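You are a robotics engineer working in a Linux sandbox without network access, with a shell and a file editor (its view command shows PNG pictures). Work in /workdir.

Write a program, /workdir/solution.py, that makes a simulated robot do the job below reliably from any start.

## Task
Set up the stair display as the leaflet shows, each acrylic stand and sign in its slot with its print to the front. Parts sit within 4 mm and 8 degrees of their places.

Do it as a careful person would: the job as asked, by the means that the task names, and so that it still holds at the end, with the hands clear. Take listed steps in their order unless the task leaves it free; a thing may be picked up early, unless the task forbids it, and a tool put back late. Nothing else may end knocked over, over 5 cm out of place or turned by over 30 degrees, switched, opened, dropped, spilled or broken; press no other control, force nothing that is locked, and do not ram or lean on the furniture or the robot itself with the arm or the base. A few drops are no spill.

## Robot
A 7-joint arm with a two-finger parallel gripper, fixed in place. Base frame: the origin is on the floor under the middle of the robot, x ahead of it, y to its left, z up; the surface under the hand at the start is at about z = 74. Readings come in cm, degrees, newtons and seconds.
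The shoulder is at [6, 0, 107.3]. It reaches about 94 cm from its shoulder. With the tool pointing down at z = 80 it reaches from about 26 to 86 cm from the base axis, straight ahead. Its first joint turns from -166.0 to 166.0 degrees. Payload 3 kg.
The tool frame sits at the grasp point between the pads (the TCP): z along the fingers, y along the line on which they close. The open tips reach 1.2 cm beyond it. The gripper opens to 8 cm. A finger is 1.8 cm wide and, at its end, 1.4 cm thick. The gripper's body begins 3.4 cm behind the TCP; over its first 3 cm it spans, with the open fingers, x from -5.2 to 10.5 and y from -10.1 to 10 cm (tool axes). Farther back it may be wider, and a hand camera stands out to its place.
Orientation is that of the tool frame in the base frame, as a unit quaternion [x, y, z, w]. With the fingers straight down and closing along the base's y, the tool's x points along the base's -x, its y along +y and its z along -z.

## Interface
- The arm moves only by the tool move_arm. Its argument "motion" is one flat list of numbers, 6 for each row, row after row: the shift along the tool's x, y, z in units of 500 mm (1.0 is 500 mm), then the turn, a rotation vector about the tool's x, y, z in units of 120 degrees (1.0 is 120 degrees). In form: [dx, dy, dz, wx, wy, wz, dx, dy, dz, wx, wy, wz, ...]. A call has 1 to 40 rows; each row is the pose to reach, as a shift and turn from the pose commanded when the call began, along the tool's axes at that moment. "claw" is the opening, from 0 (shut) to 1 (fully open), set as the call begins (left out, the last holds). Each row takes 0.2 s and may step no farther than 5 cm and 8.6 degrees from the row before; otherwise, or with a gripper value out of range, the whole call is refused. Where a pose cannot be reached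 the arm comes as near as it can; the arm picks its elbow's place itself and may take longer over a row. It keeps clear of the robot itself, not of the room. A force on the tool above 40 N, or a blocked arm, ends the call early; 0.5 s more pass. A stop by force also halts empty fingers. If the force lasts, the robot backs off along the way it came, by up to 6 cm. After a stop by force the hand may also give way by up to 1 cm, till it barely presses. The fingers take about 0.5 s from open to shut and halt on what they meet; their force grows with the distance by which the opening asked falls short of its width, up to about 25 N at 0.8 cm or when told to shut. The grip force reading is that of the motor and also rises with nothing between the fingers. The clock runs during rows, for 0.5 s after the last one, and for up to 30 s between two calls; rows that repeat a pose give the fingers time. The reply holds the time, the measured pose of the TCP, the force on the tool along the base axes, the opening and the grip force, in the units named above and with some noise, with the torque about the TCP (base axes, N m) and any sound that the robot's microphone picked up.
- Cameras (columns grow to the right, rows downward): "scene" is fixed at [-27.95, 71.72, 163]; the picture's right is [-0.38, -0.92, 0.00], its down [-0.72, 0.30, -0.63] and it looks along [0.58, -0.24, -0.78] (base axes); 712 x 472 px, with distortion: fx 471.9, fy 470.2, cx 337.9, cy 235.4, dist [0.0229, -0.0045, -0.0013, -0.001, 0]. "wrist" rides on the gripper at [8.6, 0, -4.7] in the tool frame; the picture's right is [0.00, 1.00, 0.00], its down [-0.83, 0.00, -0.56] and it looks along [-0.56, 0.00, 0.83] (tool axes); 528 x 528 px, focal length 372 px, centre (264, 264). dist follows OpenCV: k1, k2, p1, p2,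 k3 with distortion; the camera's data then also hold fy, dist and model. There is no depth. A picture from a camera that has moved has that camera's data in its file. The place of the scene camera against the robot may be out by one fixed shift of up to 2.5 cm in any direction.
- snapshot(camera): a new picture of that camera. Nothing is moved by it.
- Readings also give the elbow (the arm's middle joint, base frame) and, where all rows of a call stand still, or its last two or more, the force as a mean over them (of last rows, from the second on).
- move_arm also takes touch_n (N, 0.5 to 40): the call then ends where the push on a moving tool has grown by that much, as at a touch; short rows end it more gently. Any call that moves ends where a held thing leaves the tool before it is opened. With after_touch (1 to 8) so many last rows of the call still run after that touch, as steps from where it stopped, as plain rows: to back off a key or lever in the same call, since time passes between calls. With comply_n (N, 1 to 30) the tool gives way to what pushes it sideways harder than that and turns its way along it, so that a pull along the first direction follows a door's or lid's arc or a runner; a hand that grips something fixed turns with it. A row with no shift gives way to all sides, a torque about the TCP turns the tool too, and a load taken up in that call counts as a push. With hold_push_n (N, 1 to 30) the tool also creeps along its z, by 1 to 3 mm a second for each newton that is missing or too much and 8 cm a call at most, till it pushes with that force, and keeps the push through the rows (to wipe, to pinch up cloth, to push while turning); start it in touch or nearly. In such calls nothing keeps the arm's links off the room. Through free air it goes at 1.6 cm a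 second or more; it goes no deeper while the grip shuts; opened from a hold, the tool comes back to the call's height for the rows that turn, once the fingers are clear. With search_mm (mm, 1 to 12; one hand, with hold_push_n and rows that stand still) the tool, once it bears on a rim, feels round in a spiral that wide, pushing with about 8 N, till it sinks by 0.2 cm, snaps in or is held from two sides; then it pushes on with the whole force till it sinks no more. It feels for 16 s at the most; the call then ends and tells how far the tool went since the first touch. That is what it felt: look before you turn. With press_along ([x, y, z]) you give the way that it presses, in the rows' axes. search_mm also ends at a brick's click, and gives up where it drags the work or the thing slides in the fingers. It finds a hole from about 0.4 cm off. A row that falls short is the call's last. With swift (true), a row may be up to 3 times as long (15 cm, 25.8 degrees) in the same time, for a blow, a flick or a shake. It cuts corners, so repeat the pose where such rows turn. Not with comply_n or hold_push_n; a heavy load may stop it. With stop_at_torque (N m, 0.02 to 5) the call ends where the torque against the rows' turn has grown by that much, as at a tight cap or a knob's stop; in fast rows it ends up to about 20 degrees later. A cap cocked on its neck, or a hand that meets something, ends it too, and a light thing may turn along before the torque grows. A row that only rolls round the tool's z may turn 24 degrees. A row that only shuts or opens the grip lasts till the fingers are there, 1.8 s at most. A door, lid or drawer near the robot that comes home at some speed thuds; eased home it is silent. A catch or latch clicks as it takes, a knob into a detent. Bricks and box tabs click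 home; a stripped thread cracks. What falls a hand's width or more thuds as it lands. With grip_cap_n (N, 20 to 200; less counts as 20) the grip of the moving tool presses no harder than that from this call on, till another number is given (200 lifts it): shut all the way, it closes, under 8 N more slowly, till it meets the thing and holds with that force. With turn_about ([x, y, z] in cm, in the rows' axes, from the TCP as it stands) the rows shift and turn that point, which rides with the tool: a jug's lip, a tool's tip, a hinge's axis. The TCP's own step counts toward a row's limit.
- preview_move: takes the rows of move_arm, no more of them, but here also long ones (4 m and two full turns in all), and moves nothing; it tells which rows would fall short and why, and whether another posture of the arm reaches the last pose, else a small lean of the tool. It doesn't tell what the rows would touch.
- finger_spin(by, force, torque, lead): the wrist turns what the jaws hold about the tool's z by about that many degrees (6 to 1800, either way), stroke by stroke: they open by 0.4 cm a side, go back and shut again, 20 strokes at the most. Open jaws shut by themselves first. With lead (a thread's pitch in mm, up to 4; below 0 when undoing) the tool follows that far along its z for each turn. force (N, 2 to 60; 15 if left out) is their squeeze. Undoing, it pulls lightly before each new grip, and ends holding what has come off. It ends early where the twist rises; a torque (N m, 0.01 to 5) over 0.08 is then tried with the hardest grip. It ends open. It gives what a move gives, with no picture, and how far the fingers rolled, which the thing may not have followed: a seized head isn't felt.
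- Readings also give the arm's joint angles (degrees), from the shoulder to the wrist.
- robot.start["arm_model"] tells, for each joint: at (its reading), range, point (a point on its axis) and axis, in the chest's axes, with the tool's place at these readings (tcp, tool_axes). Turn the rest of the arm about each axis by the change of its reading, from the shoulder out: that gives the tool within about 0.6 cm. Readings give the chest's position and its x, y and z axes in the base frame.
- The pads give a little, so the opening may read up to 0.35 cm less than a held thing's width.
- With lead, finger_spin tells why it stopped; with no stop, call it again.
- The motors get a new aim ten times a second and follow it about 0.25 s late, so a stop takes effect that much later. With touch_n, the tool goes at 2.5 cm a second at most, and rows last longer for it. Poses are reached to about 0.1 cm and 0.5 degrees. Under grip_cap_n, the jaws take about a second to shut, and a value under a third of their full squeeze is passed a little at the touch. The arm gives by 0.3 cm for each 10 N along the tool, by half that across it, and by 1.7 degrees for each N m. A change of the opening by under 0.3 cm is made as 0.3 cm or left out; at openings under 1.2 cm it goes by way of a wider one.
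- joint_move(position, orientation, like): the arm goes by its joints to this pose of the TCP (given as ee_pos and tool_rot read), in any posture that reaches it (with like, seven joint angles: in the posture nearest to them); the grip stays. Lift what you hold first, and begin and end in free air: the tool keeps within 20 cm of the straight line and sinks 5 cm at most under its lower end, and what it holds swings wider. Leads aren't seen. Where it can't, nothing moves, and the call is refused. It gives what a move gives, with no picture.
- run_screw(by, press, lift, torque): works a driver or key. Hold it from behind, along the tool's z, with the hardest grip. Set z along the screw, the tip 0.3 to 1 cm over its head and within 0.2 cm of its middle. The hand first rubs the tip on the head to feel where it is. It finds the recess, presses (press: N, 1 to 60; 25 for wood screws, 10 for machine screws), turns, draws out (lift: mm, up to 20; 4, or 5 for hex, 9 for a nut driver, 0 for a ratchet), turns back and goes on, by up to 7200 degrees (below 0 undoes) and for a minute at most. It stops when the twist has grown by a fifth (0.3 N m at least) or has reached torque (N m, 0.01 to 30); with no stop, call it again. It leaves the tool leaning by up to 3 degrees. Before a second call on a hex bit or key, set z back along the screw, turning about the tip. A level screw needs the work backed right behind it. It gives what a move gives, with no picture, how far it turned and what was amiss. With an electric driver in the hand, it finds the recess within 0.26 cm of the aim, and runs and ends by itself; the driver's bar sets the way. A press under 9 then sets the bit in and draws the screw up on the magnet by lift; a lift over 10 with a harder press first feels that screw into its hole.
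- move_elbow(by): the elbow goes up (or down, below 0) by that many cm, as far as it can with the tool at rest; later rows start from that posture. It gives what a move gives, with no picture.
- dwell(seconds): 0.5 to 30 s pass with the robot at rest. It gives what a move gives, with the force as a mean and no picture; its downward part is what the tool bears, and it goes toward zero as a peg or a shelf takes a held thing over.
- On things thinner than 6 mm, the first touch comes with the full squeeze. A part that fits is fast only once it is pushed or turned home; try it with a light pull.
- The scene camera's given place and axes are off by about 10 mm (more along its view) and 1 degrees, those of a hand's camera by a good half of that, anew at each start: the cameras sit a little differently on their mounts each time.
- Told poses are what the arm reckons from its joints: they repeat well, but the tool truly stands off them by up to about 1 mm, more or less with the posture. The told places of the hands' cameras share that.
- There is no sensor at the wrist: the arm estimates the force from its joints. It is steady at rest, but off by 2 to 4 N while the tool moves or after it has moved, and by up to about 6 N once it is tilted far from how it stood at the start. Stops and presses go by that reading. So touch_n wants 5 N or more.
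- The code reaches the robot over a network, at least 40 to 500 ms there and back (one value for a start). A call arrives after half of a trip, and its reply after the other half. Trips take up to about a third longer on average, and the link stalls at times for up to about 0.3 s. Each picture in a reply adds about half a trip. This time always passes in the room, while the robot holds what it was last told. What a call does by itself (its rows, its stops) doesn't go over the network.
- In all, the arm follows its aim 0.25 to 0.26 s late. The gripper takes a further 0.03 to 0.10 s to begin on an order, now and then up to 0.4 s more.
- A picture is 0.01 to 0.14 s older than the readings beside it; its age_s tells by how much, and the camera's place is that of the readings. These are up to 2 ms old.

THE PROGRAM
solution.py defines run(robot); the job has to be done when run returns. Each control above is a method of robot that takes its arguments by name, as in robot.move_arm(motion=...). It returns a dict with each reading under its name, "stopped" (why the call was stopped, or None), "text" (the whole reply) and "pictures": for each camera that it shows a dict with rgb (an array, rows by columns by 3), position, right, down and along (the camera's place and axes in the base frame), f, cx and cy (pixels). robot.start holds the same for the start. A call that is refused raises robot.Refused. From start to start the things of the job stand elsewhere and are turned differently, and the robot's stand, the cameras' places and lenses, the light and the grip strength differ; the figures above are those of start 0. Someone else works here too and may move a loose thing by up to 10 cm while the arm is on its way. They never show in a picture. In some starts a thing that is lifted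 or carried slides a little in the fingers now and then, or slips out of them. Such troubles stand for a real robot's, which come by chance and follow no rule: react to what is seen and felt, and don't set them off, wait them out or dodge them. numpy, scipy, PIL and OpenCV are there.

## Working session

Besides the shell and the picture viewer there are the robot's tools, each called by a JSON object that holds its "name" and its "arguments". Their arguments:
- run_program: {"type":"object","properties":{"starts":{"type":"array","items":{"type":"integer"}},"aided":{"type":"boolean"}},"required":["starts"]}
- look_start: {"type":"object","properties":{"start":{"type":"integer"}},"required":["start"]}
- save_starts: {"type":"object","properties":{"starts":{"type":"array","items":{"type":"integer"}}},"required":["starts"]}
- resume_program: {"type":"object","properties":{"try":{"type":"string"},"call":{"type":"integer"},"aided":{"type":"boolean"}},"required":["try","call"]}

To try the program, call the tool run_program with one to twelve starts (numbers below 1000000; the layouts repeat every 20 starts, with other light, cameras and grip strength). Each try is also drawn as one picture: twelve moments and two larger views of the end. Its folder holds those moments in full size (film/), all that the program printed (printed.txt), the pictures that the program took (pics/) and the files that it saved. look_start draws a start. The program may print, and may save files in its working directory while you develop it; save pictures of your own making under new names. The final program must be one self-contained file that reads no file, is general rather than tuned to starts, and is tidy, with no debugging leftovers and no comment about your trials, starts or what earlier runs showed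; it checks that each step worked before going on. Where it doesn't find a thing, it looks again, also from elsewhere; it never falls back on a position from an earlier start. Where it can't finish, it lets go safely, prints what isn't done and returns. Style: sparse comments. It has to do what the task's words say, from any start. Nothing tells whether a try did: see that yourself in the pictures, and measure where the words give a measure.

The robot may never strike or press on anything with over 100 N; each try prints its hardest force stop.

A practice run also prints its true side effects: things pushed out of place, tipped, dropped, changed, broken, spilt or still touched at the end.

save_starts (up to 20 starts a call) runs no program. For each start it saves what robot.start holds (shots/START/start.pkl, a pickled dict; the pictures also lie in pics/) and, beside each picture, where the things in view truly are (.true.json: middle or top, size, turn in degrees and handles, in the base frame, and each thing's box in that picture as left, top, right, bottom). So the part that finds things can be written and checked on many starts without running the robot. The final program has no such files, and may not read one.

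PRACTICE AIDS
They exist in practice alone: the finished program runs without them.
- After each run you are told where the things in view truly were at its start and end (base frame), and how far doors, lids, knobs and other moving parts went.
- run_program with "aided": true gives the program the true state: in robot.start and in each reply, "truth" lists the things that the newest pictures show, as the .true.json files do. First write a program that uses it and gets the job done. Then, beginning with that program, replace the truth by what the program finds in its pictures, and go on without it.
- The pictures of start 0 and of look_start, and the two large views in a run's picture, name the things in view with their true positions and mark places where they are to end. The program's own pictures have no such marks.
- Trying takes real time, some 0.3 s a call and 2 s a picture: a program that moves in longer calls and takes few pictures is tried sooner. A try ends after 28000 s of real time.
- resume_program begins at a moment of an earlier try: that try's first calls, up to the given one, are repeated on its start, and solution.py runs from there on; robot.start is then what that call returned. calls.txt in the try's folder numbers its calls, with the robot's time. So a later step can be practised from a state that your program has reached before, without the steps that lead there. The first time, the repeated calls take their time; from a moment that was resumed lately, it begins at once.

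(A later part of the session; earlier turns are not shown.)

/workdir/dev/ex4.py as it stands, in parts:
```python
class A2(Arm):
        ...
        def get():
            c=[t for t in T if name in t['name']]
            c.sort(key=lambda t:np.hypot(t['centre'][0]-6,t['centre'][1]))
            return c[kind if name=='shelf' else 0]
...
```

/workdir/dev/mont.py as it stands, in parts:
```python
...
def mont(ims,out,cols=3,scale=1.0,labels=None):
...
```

View /workdir/v/a.png

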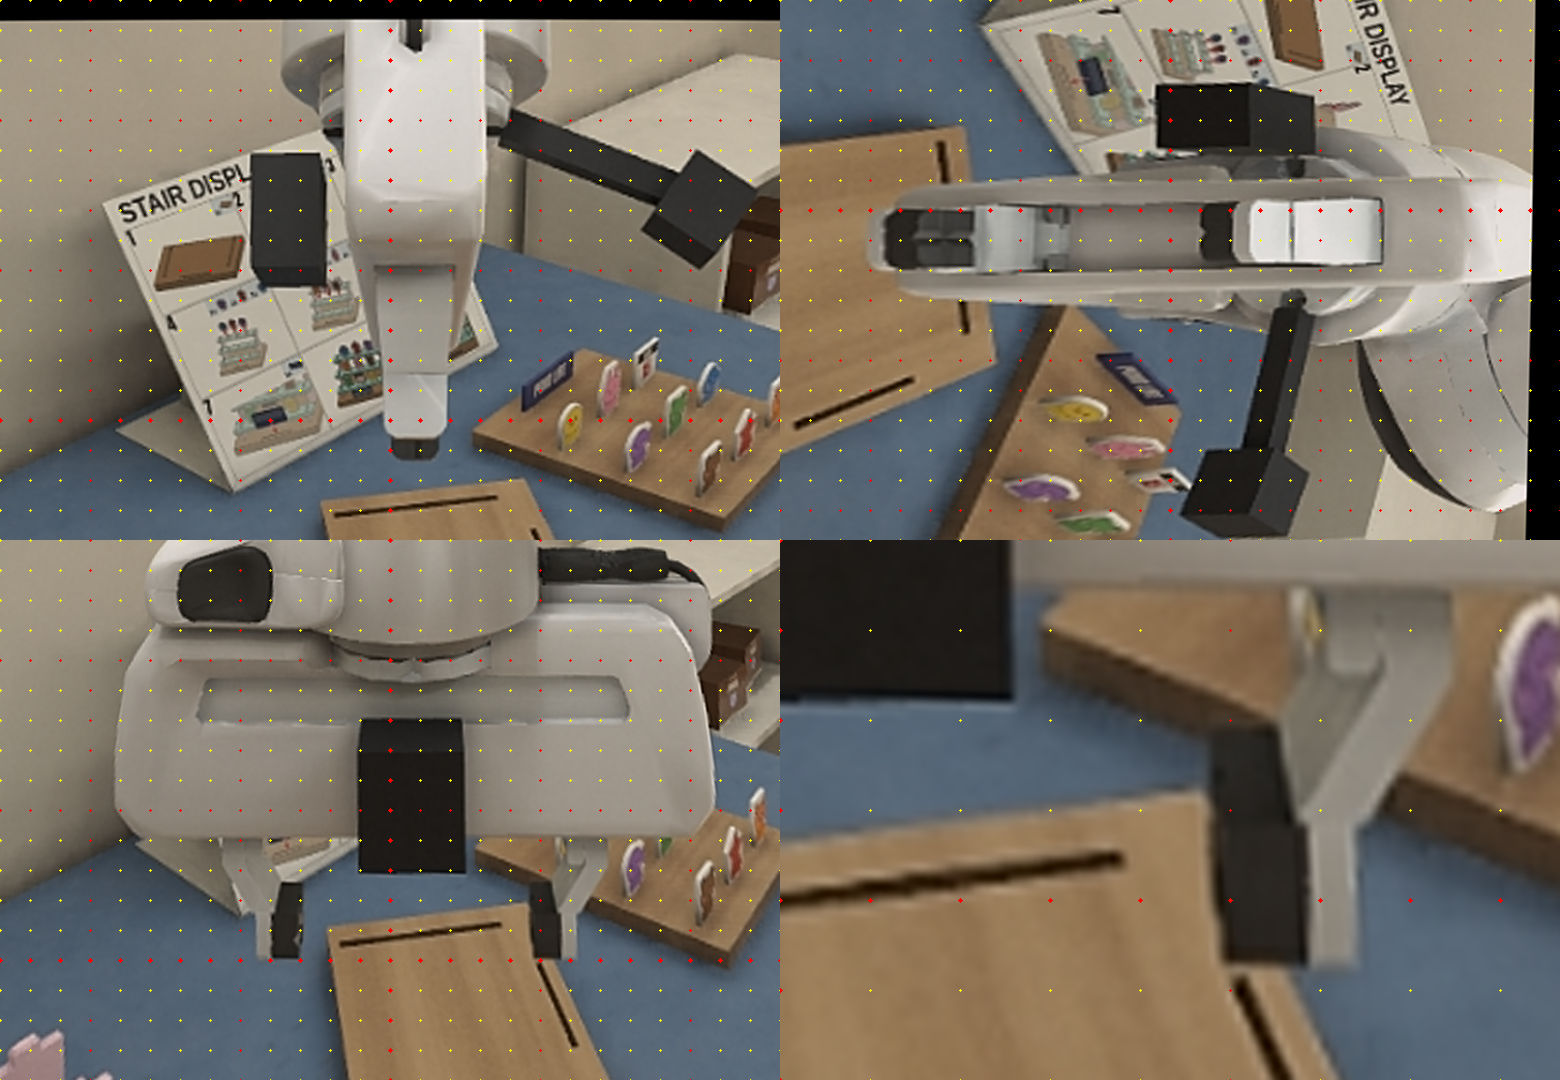

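```bash
cd /workdir; ls; ls dev v runs | head -100; cat dev/mlib.py; cat dev/mont.py
```

```text
dev
pics
runs
shots
solution.py
start0
v
dev:
ex1.py
ex2.py
ex3.py
ex4.py
geo1.py
handrect.py
mlib.py
mont.py
rect.py
rect2.py

runs:
002_start4
003_start2
004_start2
005_start2
006_start20
006_start21
006_start24
006_start25
006_start26
006_start29
006_start30
006_start32
006_start33
006_start35
006_start36
006_start38

v:
a.png
b.png
c.png
leaf.py
sc0.png
sc1.png
sc2.png
sc3.png
sc4.png
import numpy as np, pickle, time
from scipy.spatial.transform import Rotation as Rot

def rot(v): return Rot.from_rotvec(v).as_matrix()
def rotz(a): return rot([0,0,a])
def down(yaw): return rotz(yaw)@np.diag([-1.,1,-1])
CAMP=np.array([8.6,0,-4.7]); 
_a=np.arcsin(0.5628)
CAMR=np.array([[0,1,0],[-np.cos(_a),0,-np.sin(_a)],[-np.sin(_a),0,np.cos(_a)]]).T
class Arm:
    def __init__(s,robot):
        s.r=robot; s.take(robot.start); s.shots=[]
    def take(s,o):
        s.o=o; s.p=np.array(o['ee_pos'],float); s.R=Rot.from_quat(o['tool_rot']).as_matrix(); return o
    def go(s,p,R,step=4.5,turn=8.0,**kw):
        p=np.array(p,float)
        d=s.R.T@(p-s.p); w=Rot.from_matrix(s.R.T@R).as_rotvec(degrees=True)
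        n=int(max(1,np.ceil(np.linalg.norm(d)/step),np.ceil(np.linalg.norm(w)/turn)))
        rows=[list(d*k/n/50)+list(w*k/n/120) for k in range(1,n+1)]
        t=time.time()
        o=s.take(s.r.move_arm(motion=[float(x) for r in rows for x in r],**kw))
        print('go',np.round(p,2),'->',s.p,'rot err',np.round(Rot.from_matrix(R.T@s.R).as_rotvec(degrees=True),2),o['stopped'],list(o['pictures']),'q',o['joint angles'],'t',o['clock'],round(time.time()-t,2))
        return o
    def snap(s,tag=''):
        o=s.r.snapshot(camera='wrist')
        pic=dict(o['pictures']['wrist']); pic['tag']=tag; pic['p']=s.p.copy(); pic['R']=s.R.copy(); pic['q']=s.o['joint angles']; pic['truth']=o.get('truth'); pic['gap']=s.o['finger_gap']
        s.shots.append(pic); return o
    def view(s,target,az,elev,dist):
        # camera looks along azimuth az, elev below the horizon
        az,elev=np.radians(az),np.radians(elev)
        al=np.array([np.cos(az)*np.cos(elev),np.sin(az)*np.cos(elev),-np.sin(elev)])
        ri=np.array([-np.sin(az),np.cos(az),0]); dn=np.cross(al,ri)
        R=np.array([ri,dn,al]).T@CAMR.T
        return np.array(target)-al*dist-R@CAMP,R
    def save(s): pickle.dump(s.shots,open('shots.pkl','wb'))
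def _fine(s,p,R,n=2,**kw):
    for i in range(n): o=s.go(p,R,**kw)
    return o
def _claw(s,w,**kw):
    o=s.take(s.r.move_arm(motion=[0.]*12,claw=w/8,**kw)); print('claw',w,o['finger_gap'],o['grip_force'],o['contact_force'],o['clock']); return o
def _scene(s,tag=''):
    o=s.r.snapshot(camera='scene')
    pic=dict(o['pictures']['scene']); pic['tag']=tag; pic['p']=s.p.copy(); pic['R']=s.R.copy(); pic['truth']=o.get('truth'); pic['gap']=s.o['finger_gap']
    s.shots.append(pic)
Arm.fine=_fine; Arm.claw=_claw; Arm.scene=_scene
import sys,pickle
from PIL import Image,ImageDraw
def mont(ims,out,cols=3,scale=1.0,labels=None):
    ims=[Image.fromarray(i) if not isinstance(i,Image.Image) else i for i in ims]
    w,h=int(max(i.width for i in ims)*scale),int(max(i.height for i in ims)*scale)
    W=Image.new('RGB',(w*cols,h*((len(ims)+cols-1)//cols)))
    for k,i in enumerate(ims):
        j=i.resize((int(i.width*scale),int(i.height*scale)),Image.LANCZOS) if scale!=1 else i.copy()
        if labels: ImageDraw.Draw(j).text((3,3),str(labels[k]),fill=(255,255,0))
        W.paste(j,(w*(k%cols),h*(k//cols)))
    W.save(out)
if __name__=='__main__':
    S=pickle.load(open(sys.argv[1],'rb')); idx=[int(x) for x in sys.argv[3].split(',')]
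    mont([S[i]['rgb'] for i in idx],sys.argv[2],int(sys.argv[4]) if len(sys.argv)>4 else 3,float(sys.argv[5]) if len(sys.argv)>5 else 1,idx)
```

View /workdir/start0/pics/000_scene.png

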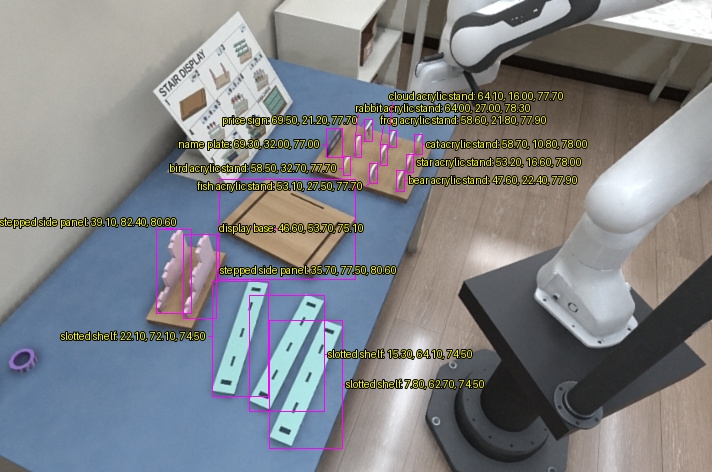

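```bash
cd /workdir; cat shots/0/pics/*scene*.true.json | python3 -c "
import json,sys
d=json.load(sys.stdin)
for t in (d if isinstance(d,list) else d.get('things',d)): print(t)
"; cat dev/geo1.py
```

```text
{'name': 'display base', 'centre': [46.6, 53.7, 75.1], 'size': [27.0, 20.0, 2.2], 'yaw': 36.0, 'tilt': 0, 'foot_top_z': [74.0, 76.2], 'box': [219, 179, 355, 279]}
{'name': 'stepped side panel', 'centre': [35.7, 77.5, 80.6], 'size': [15.6, 0.8, 11.2], 'yaw': -34.0, 'tilt': 0, 'foot_top_z': [75.0, 86.2], 'box': [183, 234, 216, 318]}
{'name': 'stepped side panel', 'centre': [39.1, 82.4, 80.6], 'size': [15.6, 0.8, 11.2], 'yaw': -34.0, 'tilt': 0, 'foot_top_z': [75.0, 86.2], 'box': [156, 229, 191, 313]}
{'name': 'slotted shelf', 'centre': [7.8, 62.7, 74.5], 'size': [25.6, 4.4, 1.0], 'yaw': -44.0, 'tilt': 0, 'foot_top_z': [74.0, 75.0], 'box': [269, 320, 342, 448]}
{'name': 'slotted shelf', 'centre': [15.3, 64.1, 74.5], 'size': [25.6, 4.4, 1.0], 'yaw': -45.0, 'tilt': 0, 'foot_top_z': [74.0, 75.0], 'box': [249, 295, 324, 411]}
{'name': 'slotted shelf', 'centre': [22.1, 72.1, 74.5], 'size': [25.6, 4.4, 1.0], 'yaw': -32.0, 'tilt': 0, 'foot_top_z': [74.0, 75.0], 'box': [212, 281, 268, 396]}
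{'name': 'frog acrylic stand', 'centre': [58.6, 21.8, 77.9], 'size': [4.1, 0.5, 5.7], 'yaw': -46.0, 'tilt': 0, 'foot_top_z': [75.0, 80.7], 'box': [380, 144, 387, 165]}
{'name': 'price sign', 'centre': [69.5, 21.2, 77.7], 'size': [4.8, 0.5, 5.4], 'yaw': -46.0, 'tilt': 0, 'foot_top_z': [75.0, 80.4], 'box': [364, 119, 372, 141]}
{'name': 'bird acrylic stand', 'centre': [58.5, 32.7, 77.7], 'size': [4.1, 0.5, 5.4], 'yaw': -46.0, 'tilt': 0, 'foot_top_z': [75.0, 80.4], 'box': [343, 156, 350, 175]}
{'name': 'cat acrylic stand', 'centre': [58.7, 10.8, 78.0], 'size': [4.1, 0.5, 6.0], 'yaw': -46.0, 'tilt': 0, 'foot_top_z': [75.0, 81.0], 'box': [414, 134, 422, 154]}
{'name': 'rabbit acrylic stand', 'centre': [64.0, 27.0, 78.3], 'size': [4.1, 0.5, 6.5], 'yaw': -46.0, 'tilt': 0, 'foot_top_z': [75.0, 81.6], 'box': [355, 135, 361, 157]}
{'name': 'bear acrylic stand', 'centre': [47.6, 22.4, 77.9], 'size': [4.1, 0.5, 5.7], 'yaw': -46.0, 'tilt': 0, 'foot_top_z': [75.0, 80.7], 'box': [396, 170, 404, 191]}
{'name': 'cloud acrylic stand', 'centre': [64.1, 16.0, 77.7], 'size': [4.7, 0.5, 5.4], 'yaw': -46.0, 'tilt': 0, 'foot_top_z': [75.0, 80.4], 'box': [389, 130, 396, 147]}
{'name': 'star acrylic stand', 'centre': [53.2, 16.6, 78.0], 'size': [4.6, 0.5, 6.0], 'yaw': -46.0, 'tilt': 0, 'foot_top_z': [75.0, 81.0], 'box': [406, 154, 413, 172]}
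{'name': 'fish acrylic stand', 'centre': [53.1, 27.5, 77.7], 'size': [4.7, 0.5, 5.4], 'yaw': -46.0, 'tilt': 0, 'foot_top_z': [75.0, 80.4], 'box': [369, 163, 377, 183]}
{'name': 'name plate', 'centre': [69.3, 32.0, 77.0], 'size': [10.0, 0.5, 4.0], 'yaw': -46.0, 'tilt': 0, 'foot_top_z': [75.0, 79.0], 'box': [326, 128, 342, 157]}
import numpy as np,cv2,pickle,sys
from scipy.optimize import least_squares
from scipy.ndimage import map_coordinates
from scipy.spatial.transform import Rotation as Rot
S=pickle.load(open(sys.argv[1] if len(sys.argv)>1 else 'runs/003_start2/shots.pkl','rb'))
def rot(v): return Rot.from_rotvec(v).as_matrix()
def cam(s,m):
    R=np.array([s['right'],s['down'],s['along']]).T
    return s['position']+R@m[:3], R@rot(m[3:6])
def proj(s,m,P,f=372.2):
    p,R=cam(s,m); c=(P-p)@R
    return f*c[...,:2]/c[...,2:]+263.5
def rectsegs(cx,cy,w,h,z,hole):
    c=[(-1,-1),(1,-1),(1,1),(-1,1)]
    if hole: c=c[::-1]
    P=np.array([[cx+a*w/2,cy+b*h/2,z] for a,b in c])
    return [(P[i],P[(i+1)%4]) for i in range(4)]
def base(g):
    return rectsegs(0,0,27+g[6],20+g[6],0,0)+rectsegs(-g[0],g[1],g[2],g[3],0,1)+rectsegs(g[0],g[1],g[2],g[3],0,1)+rectsegs(0,g[4],g[7],g[5],0,1)
def shelf(g):
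    return rectsegs(0,0,25.6+g[6],4.4+g[6],0,0)+sum([rectsegs(k*g[0],0,g[1],g[2],0,1) for k in (-1,1)],[])+sum([rectsegs(k*g[3],0,g[4],g[5],0,1) for k in (-1,0,1)],[])
def place(segs,o): 
    return np.array(segs)@rot([0,0,o[3]]).T+o[:3]
def measure(s,m,segs,ch,L):
    im=s['rgb'][...,ch].astype(float); out=[]
    p,R=cam(s,m)
    for k,(a,b) in enumerate(segs):
        ua,ub=proj(s,m,a),proj(s,m,b); n=np.linalg.norm(ub-ua)
        if n<4 or n>2000: continue
        t=(ub-ua)/n
        inn=np.cross([0,0,1],b-a); mid=(a+b)/2
        nn=np.array([-t[1],t[0]])
        if (proj(s,m,mid+inn*1e-3)-proj(s,m,mid))@nn<0: nn=-nn
        ts=np.arange(2,n-2+1e-6,2.5) if n>7 else np.array([n/2])
        d=np.arange(-L,L+.01,.25)
        for tt in ts:
            c=ua+t*tt
            if not(8<c[0]<520 and 8<c[1]<520) or (c[1]>365 and (c[0]<130 or c[0]>398)): continue
            q=c+d[:,None]*nn
            pr=map_coordinates(im,[q[:,1],q[:,0]],order=1)
            g=pr[4:]-pr[:-4]; i=g.argmax()
            if i<3 or i>len(g)-4 or g[i]<12: continue
            w=np.clip(g[max(i-5,0):i+6]-g[i]*.5,0,None); x=(w*d[2:-2][max(i-5,0):i+6]).sum()/w.sum()
            out.append((k,*(c+x*nn)))
    return np.array(out)
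def res(s,m,segs,M,f=372.2):
    uv=proj(s,m,segs,f)[M[:,0].astype(int)]; t=uv[:,1]-uv[:,0]; t/=np.linalg.norm(t,axis=1)[:,None]
    d=M[:,1:]-uv[:,0]; return d[:,0]*t[:,1]-d[:,1]*t[:,0]
if __name__=='__main__':
  for name,fn,g0,o,idx,ch in [('base',base,[10.8,1.4,.86,15.66,-8.4,.56,0,10.06],[61.3,16.9,76.2,np.radians(-39)],range(1,11),0),
     ('shelf',shelf,[10.8,.9,2.1,6.4,2.06,.56,0],[42.4,50.7,75,np.radians(-86)],[23,24,25,26],1)]:
    idx=list(idx); o=np.array(o); g=np.array(g0); ms=np.zeros((len(idx),6))
    for j,i in enumerate(idx):
        for L in (14,10,6,4,3):
            sg=place(fn(g),o); M=measure(S[i],ms[j],sg if L<7 else sg[:4],ch,L)
            ms[j]=least_squares(lambda m:np.r_[res(S[i],m,sg,M),m[:3]*1,m[3:]*50],ms[j],loss='soft_l1',f_scale=.5).x
    for it in range(2):
        Ms=[measure(S[i],ms[j],place(fn(g),o),ch,2.5) for j,i in enumerate(idx)]
        def F(x):
            sg=place(fn(x[:len(g)]),o); mm=x[len(g):-1].reshape(-1,6)
            return np.concatenate([res(S[i],mm[j],sg,Ms[j],x[-1]) for j,i in enumerate(idx)]+[[x[6]*1e3]])
        r=least_squares(F,np.r_[g,ms.ravel(),372.2],loss='soft_l1',f_scale=.3,x_scale='jac'); g=r.x[:len(g)]; ms=r.x[len(g):-1].reshape(-1,6)
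    print(name,g.round(3),'f',r.x[-1],'rms',np.std(r.fun),np.median(abs(r.fun)))
    print(np.c_[ms[:,:3],np.degrees(ms[:,3:])].round(2))
    def G(x):
        sg=place(fn(g),x[6:10])
        return np.concatenate([res(S[i],x[:6],sg,Ms[j]) for j,i in enumerate(idx)])
    r=least_squares(G,np.r_[np.zeros(6),o],loss='soft_l1',f_scale=.5,x_scale='jac')
    print('mount',r.x[:3].round(3),np.degrees(r.x[3:6]).round(3),'obj',r.x[6:9].round(3),np.degrees(r.x[9]),'rms',np.std(r.fun))
    for j,i in enumerate(idx):
        q=least_squares(lambda x:res(S[i],r.x[:6],place(fn(g),x),Ms[j]),r.x[6:10],loss='soft_l1',f_scale=.3)
        print(i,(q.x-r.x[6:10])[:3].round(3),np.degrees(q.x[3]-r.x[9]).round(3),np.std(q.fun).round(3),S[i]['q'])
```

```bash
cd /workdir; python3 dev/mont.py runs/003_start2/shots.pkl v/a.png 2,11,13,17,19,23 3 1
```

```text
(no output)
```

View /workdir/v/a.png

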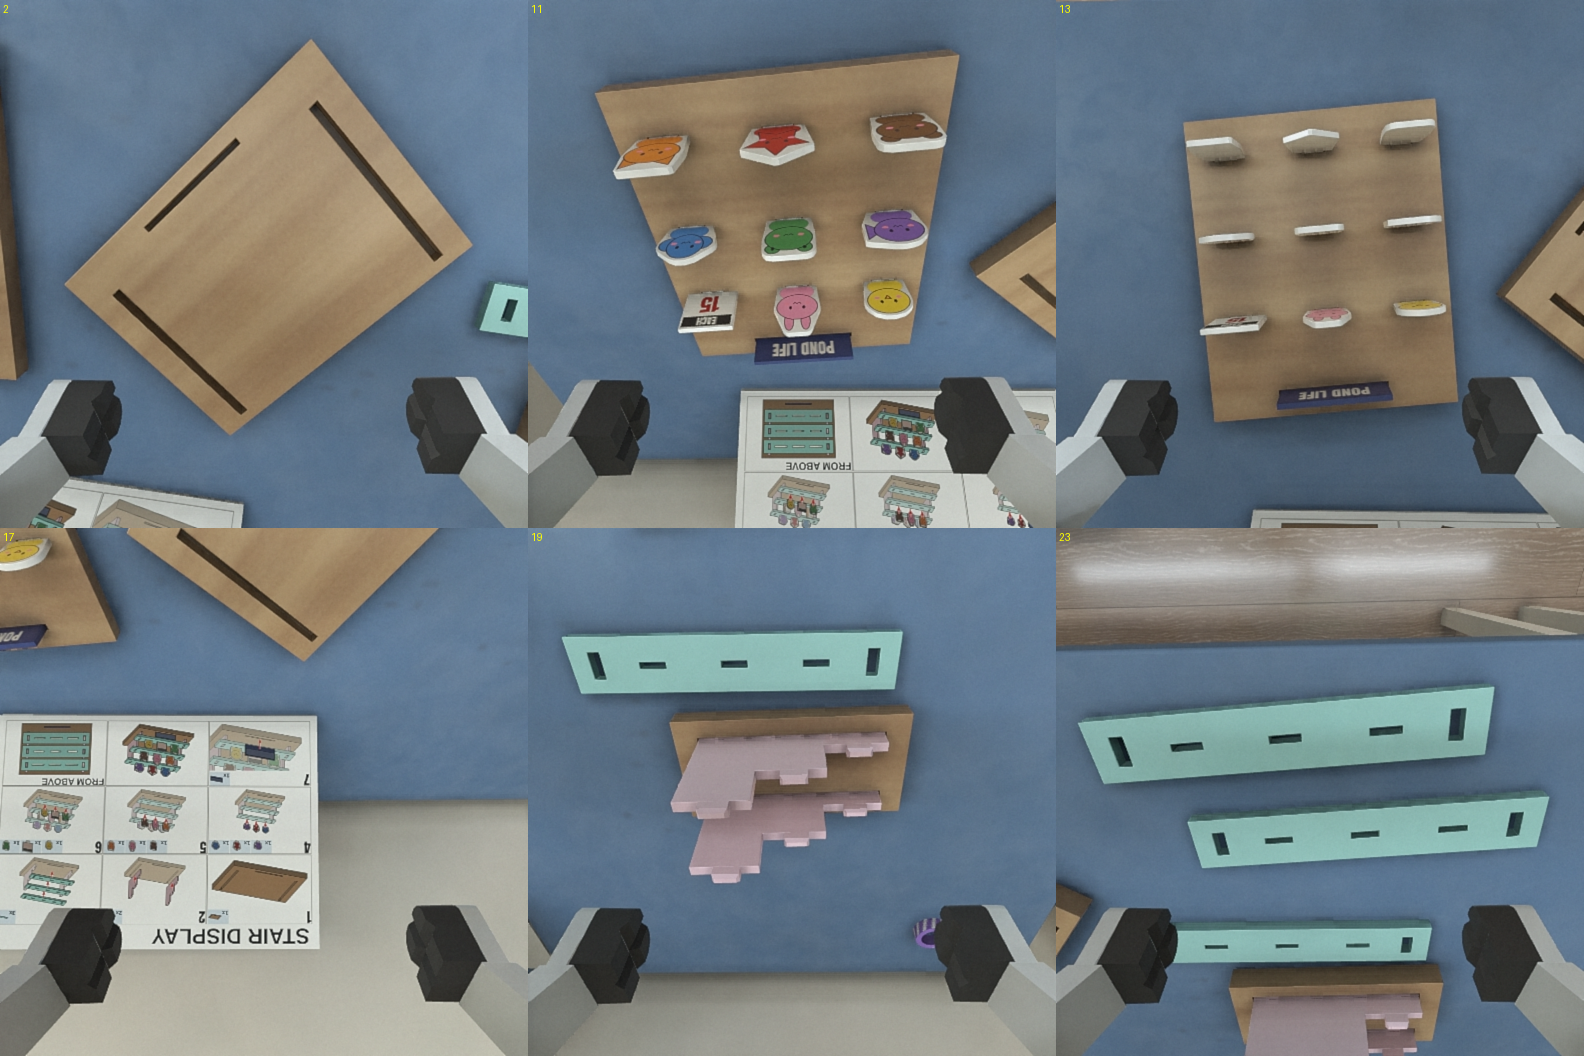

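```bash
cd /workdir; python3 -c "
import pickle,sys
sys.path.insert(0,'dev')
from mont import mont
ims=[pickle.load(open(f'shots/{i}/start.pkl','rb'))['pictures']['scene']['rgb'] for i in range(20)]
mont(ims,'v/a.png',4,0.62,list(range(20)))
s=pickle.load(open('shots/0/start.pkl','rb'))
print({k:v for k,v in s['pictures']['scene'].items() if k!='rgb'})
print(s['arm_model'])
"; grep -h -i -E "left the tool|slid|drop" runs/006*/printed.txt | cut -c1-160 | head -20; ls runs/006_start30
```

```text
{'position': array([-27.95,  71.72, 163.  ]), 'right': array([-0.3803, -0.9248,  0.    ]), 'down': array([-0.7183,  0.2954, -0.6299]), 'along': array([ 0.5826, -0.2396, -0.7766]), 'f': 471.9, 'cx': 337.9, 'cy': 235.4, 'fy': 470.2, 'dist': array([ 0.0229, -0.0045, -0.0013, -0.001 ,  0.    ]), 'model': 'radial', 'age_s': 0.04}
{'at': [17.33, -15.17, 0.31, 145.58, 0.18, 49.57, 17.55], 'range': [[-164.0, 164.0], [-99.0, 99.0], [-164.0, 164.0], [6.0, 174.0], [-164.0, 164.0], [-33.0, 179.0], [-209.0, 119.0]], 'point': [[6.0, 0.0, 0.0], [6.0, 0.0, 0.0], [-1.9, -2.46, 30.5], [5.69, -0.05, 32.66], [38.66, 10.4, 14.05], [38.66, 10.4, 14.05], [47.05, 13.06, 3.35]], 'axis': [[0.0, 0.0, 1.0], [-0.2979, 0.9546, 0.0], [-0.2499, -0.078, 0.9651], [-0.3029, 0.953, -0.0014], [0.726, 0.2297, -0.6482], [-0.3009, 0.9537, 0.001], [0.0, 0.0011, -1.0]], 'slides': [False, False, False, False, False, False, False], 'tcp': [47.05, 13.07, -6.65], 'tool_axes': [[-1.0, 0.0006, 0.0], [0.0006, 1.0, 0.0011], [0.0, 0.0011, -1.0]]}
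   !! 126.9 ['stopped in row 4: the held thing left the tool; the commanded pose is now the measured one'] [45.56 26.2  82.87] 0.0
   !! 42.2 ['heard: thud', 'stopped in row 5: the held thing left the tool; the commanded pose is now the measured one'] [51.82  0.83 93.98] 0.0
   !! 120.2 ['heard: thud', 'stopped in row 9: the held thing left the tool; the commanded pose is now the measured one'] [ 58.87 -16.88  94.02] 0.0
   !! 219.4 ['heard: thud', 'stops so far: 1, the hardest at 40 N', 'stopped in row 3: the held thing left the tool; the commanded pose is now the measured one'
calls.txt
film
film.png
pics
printed.txt
shots.pkl
solution.py
```

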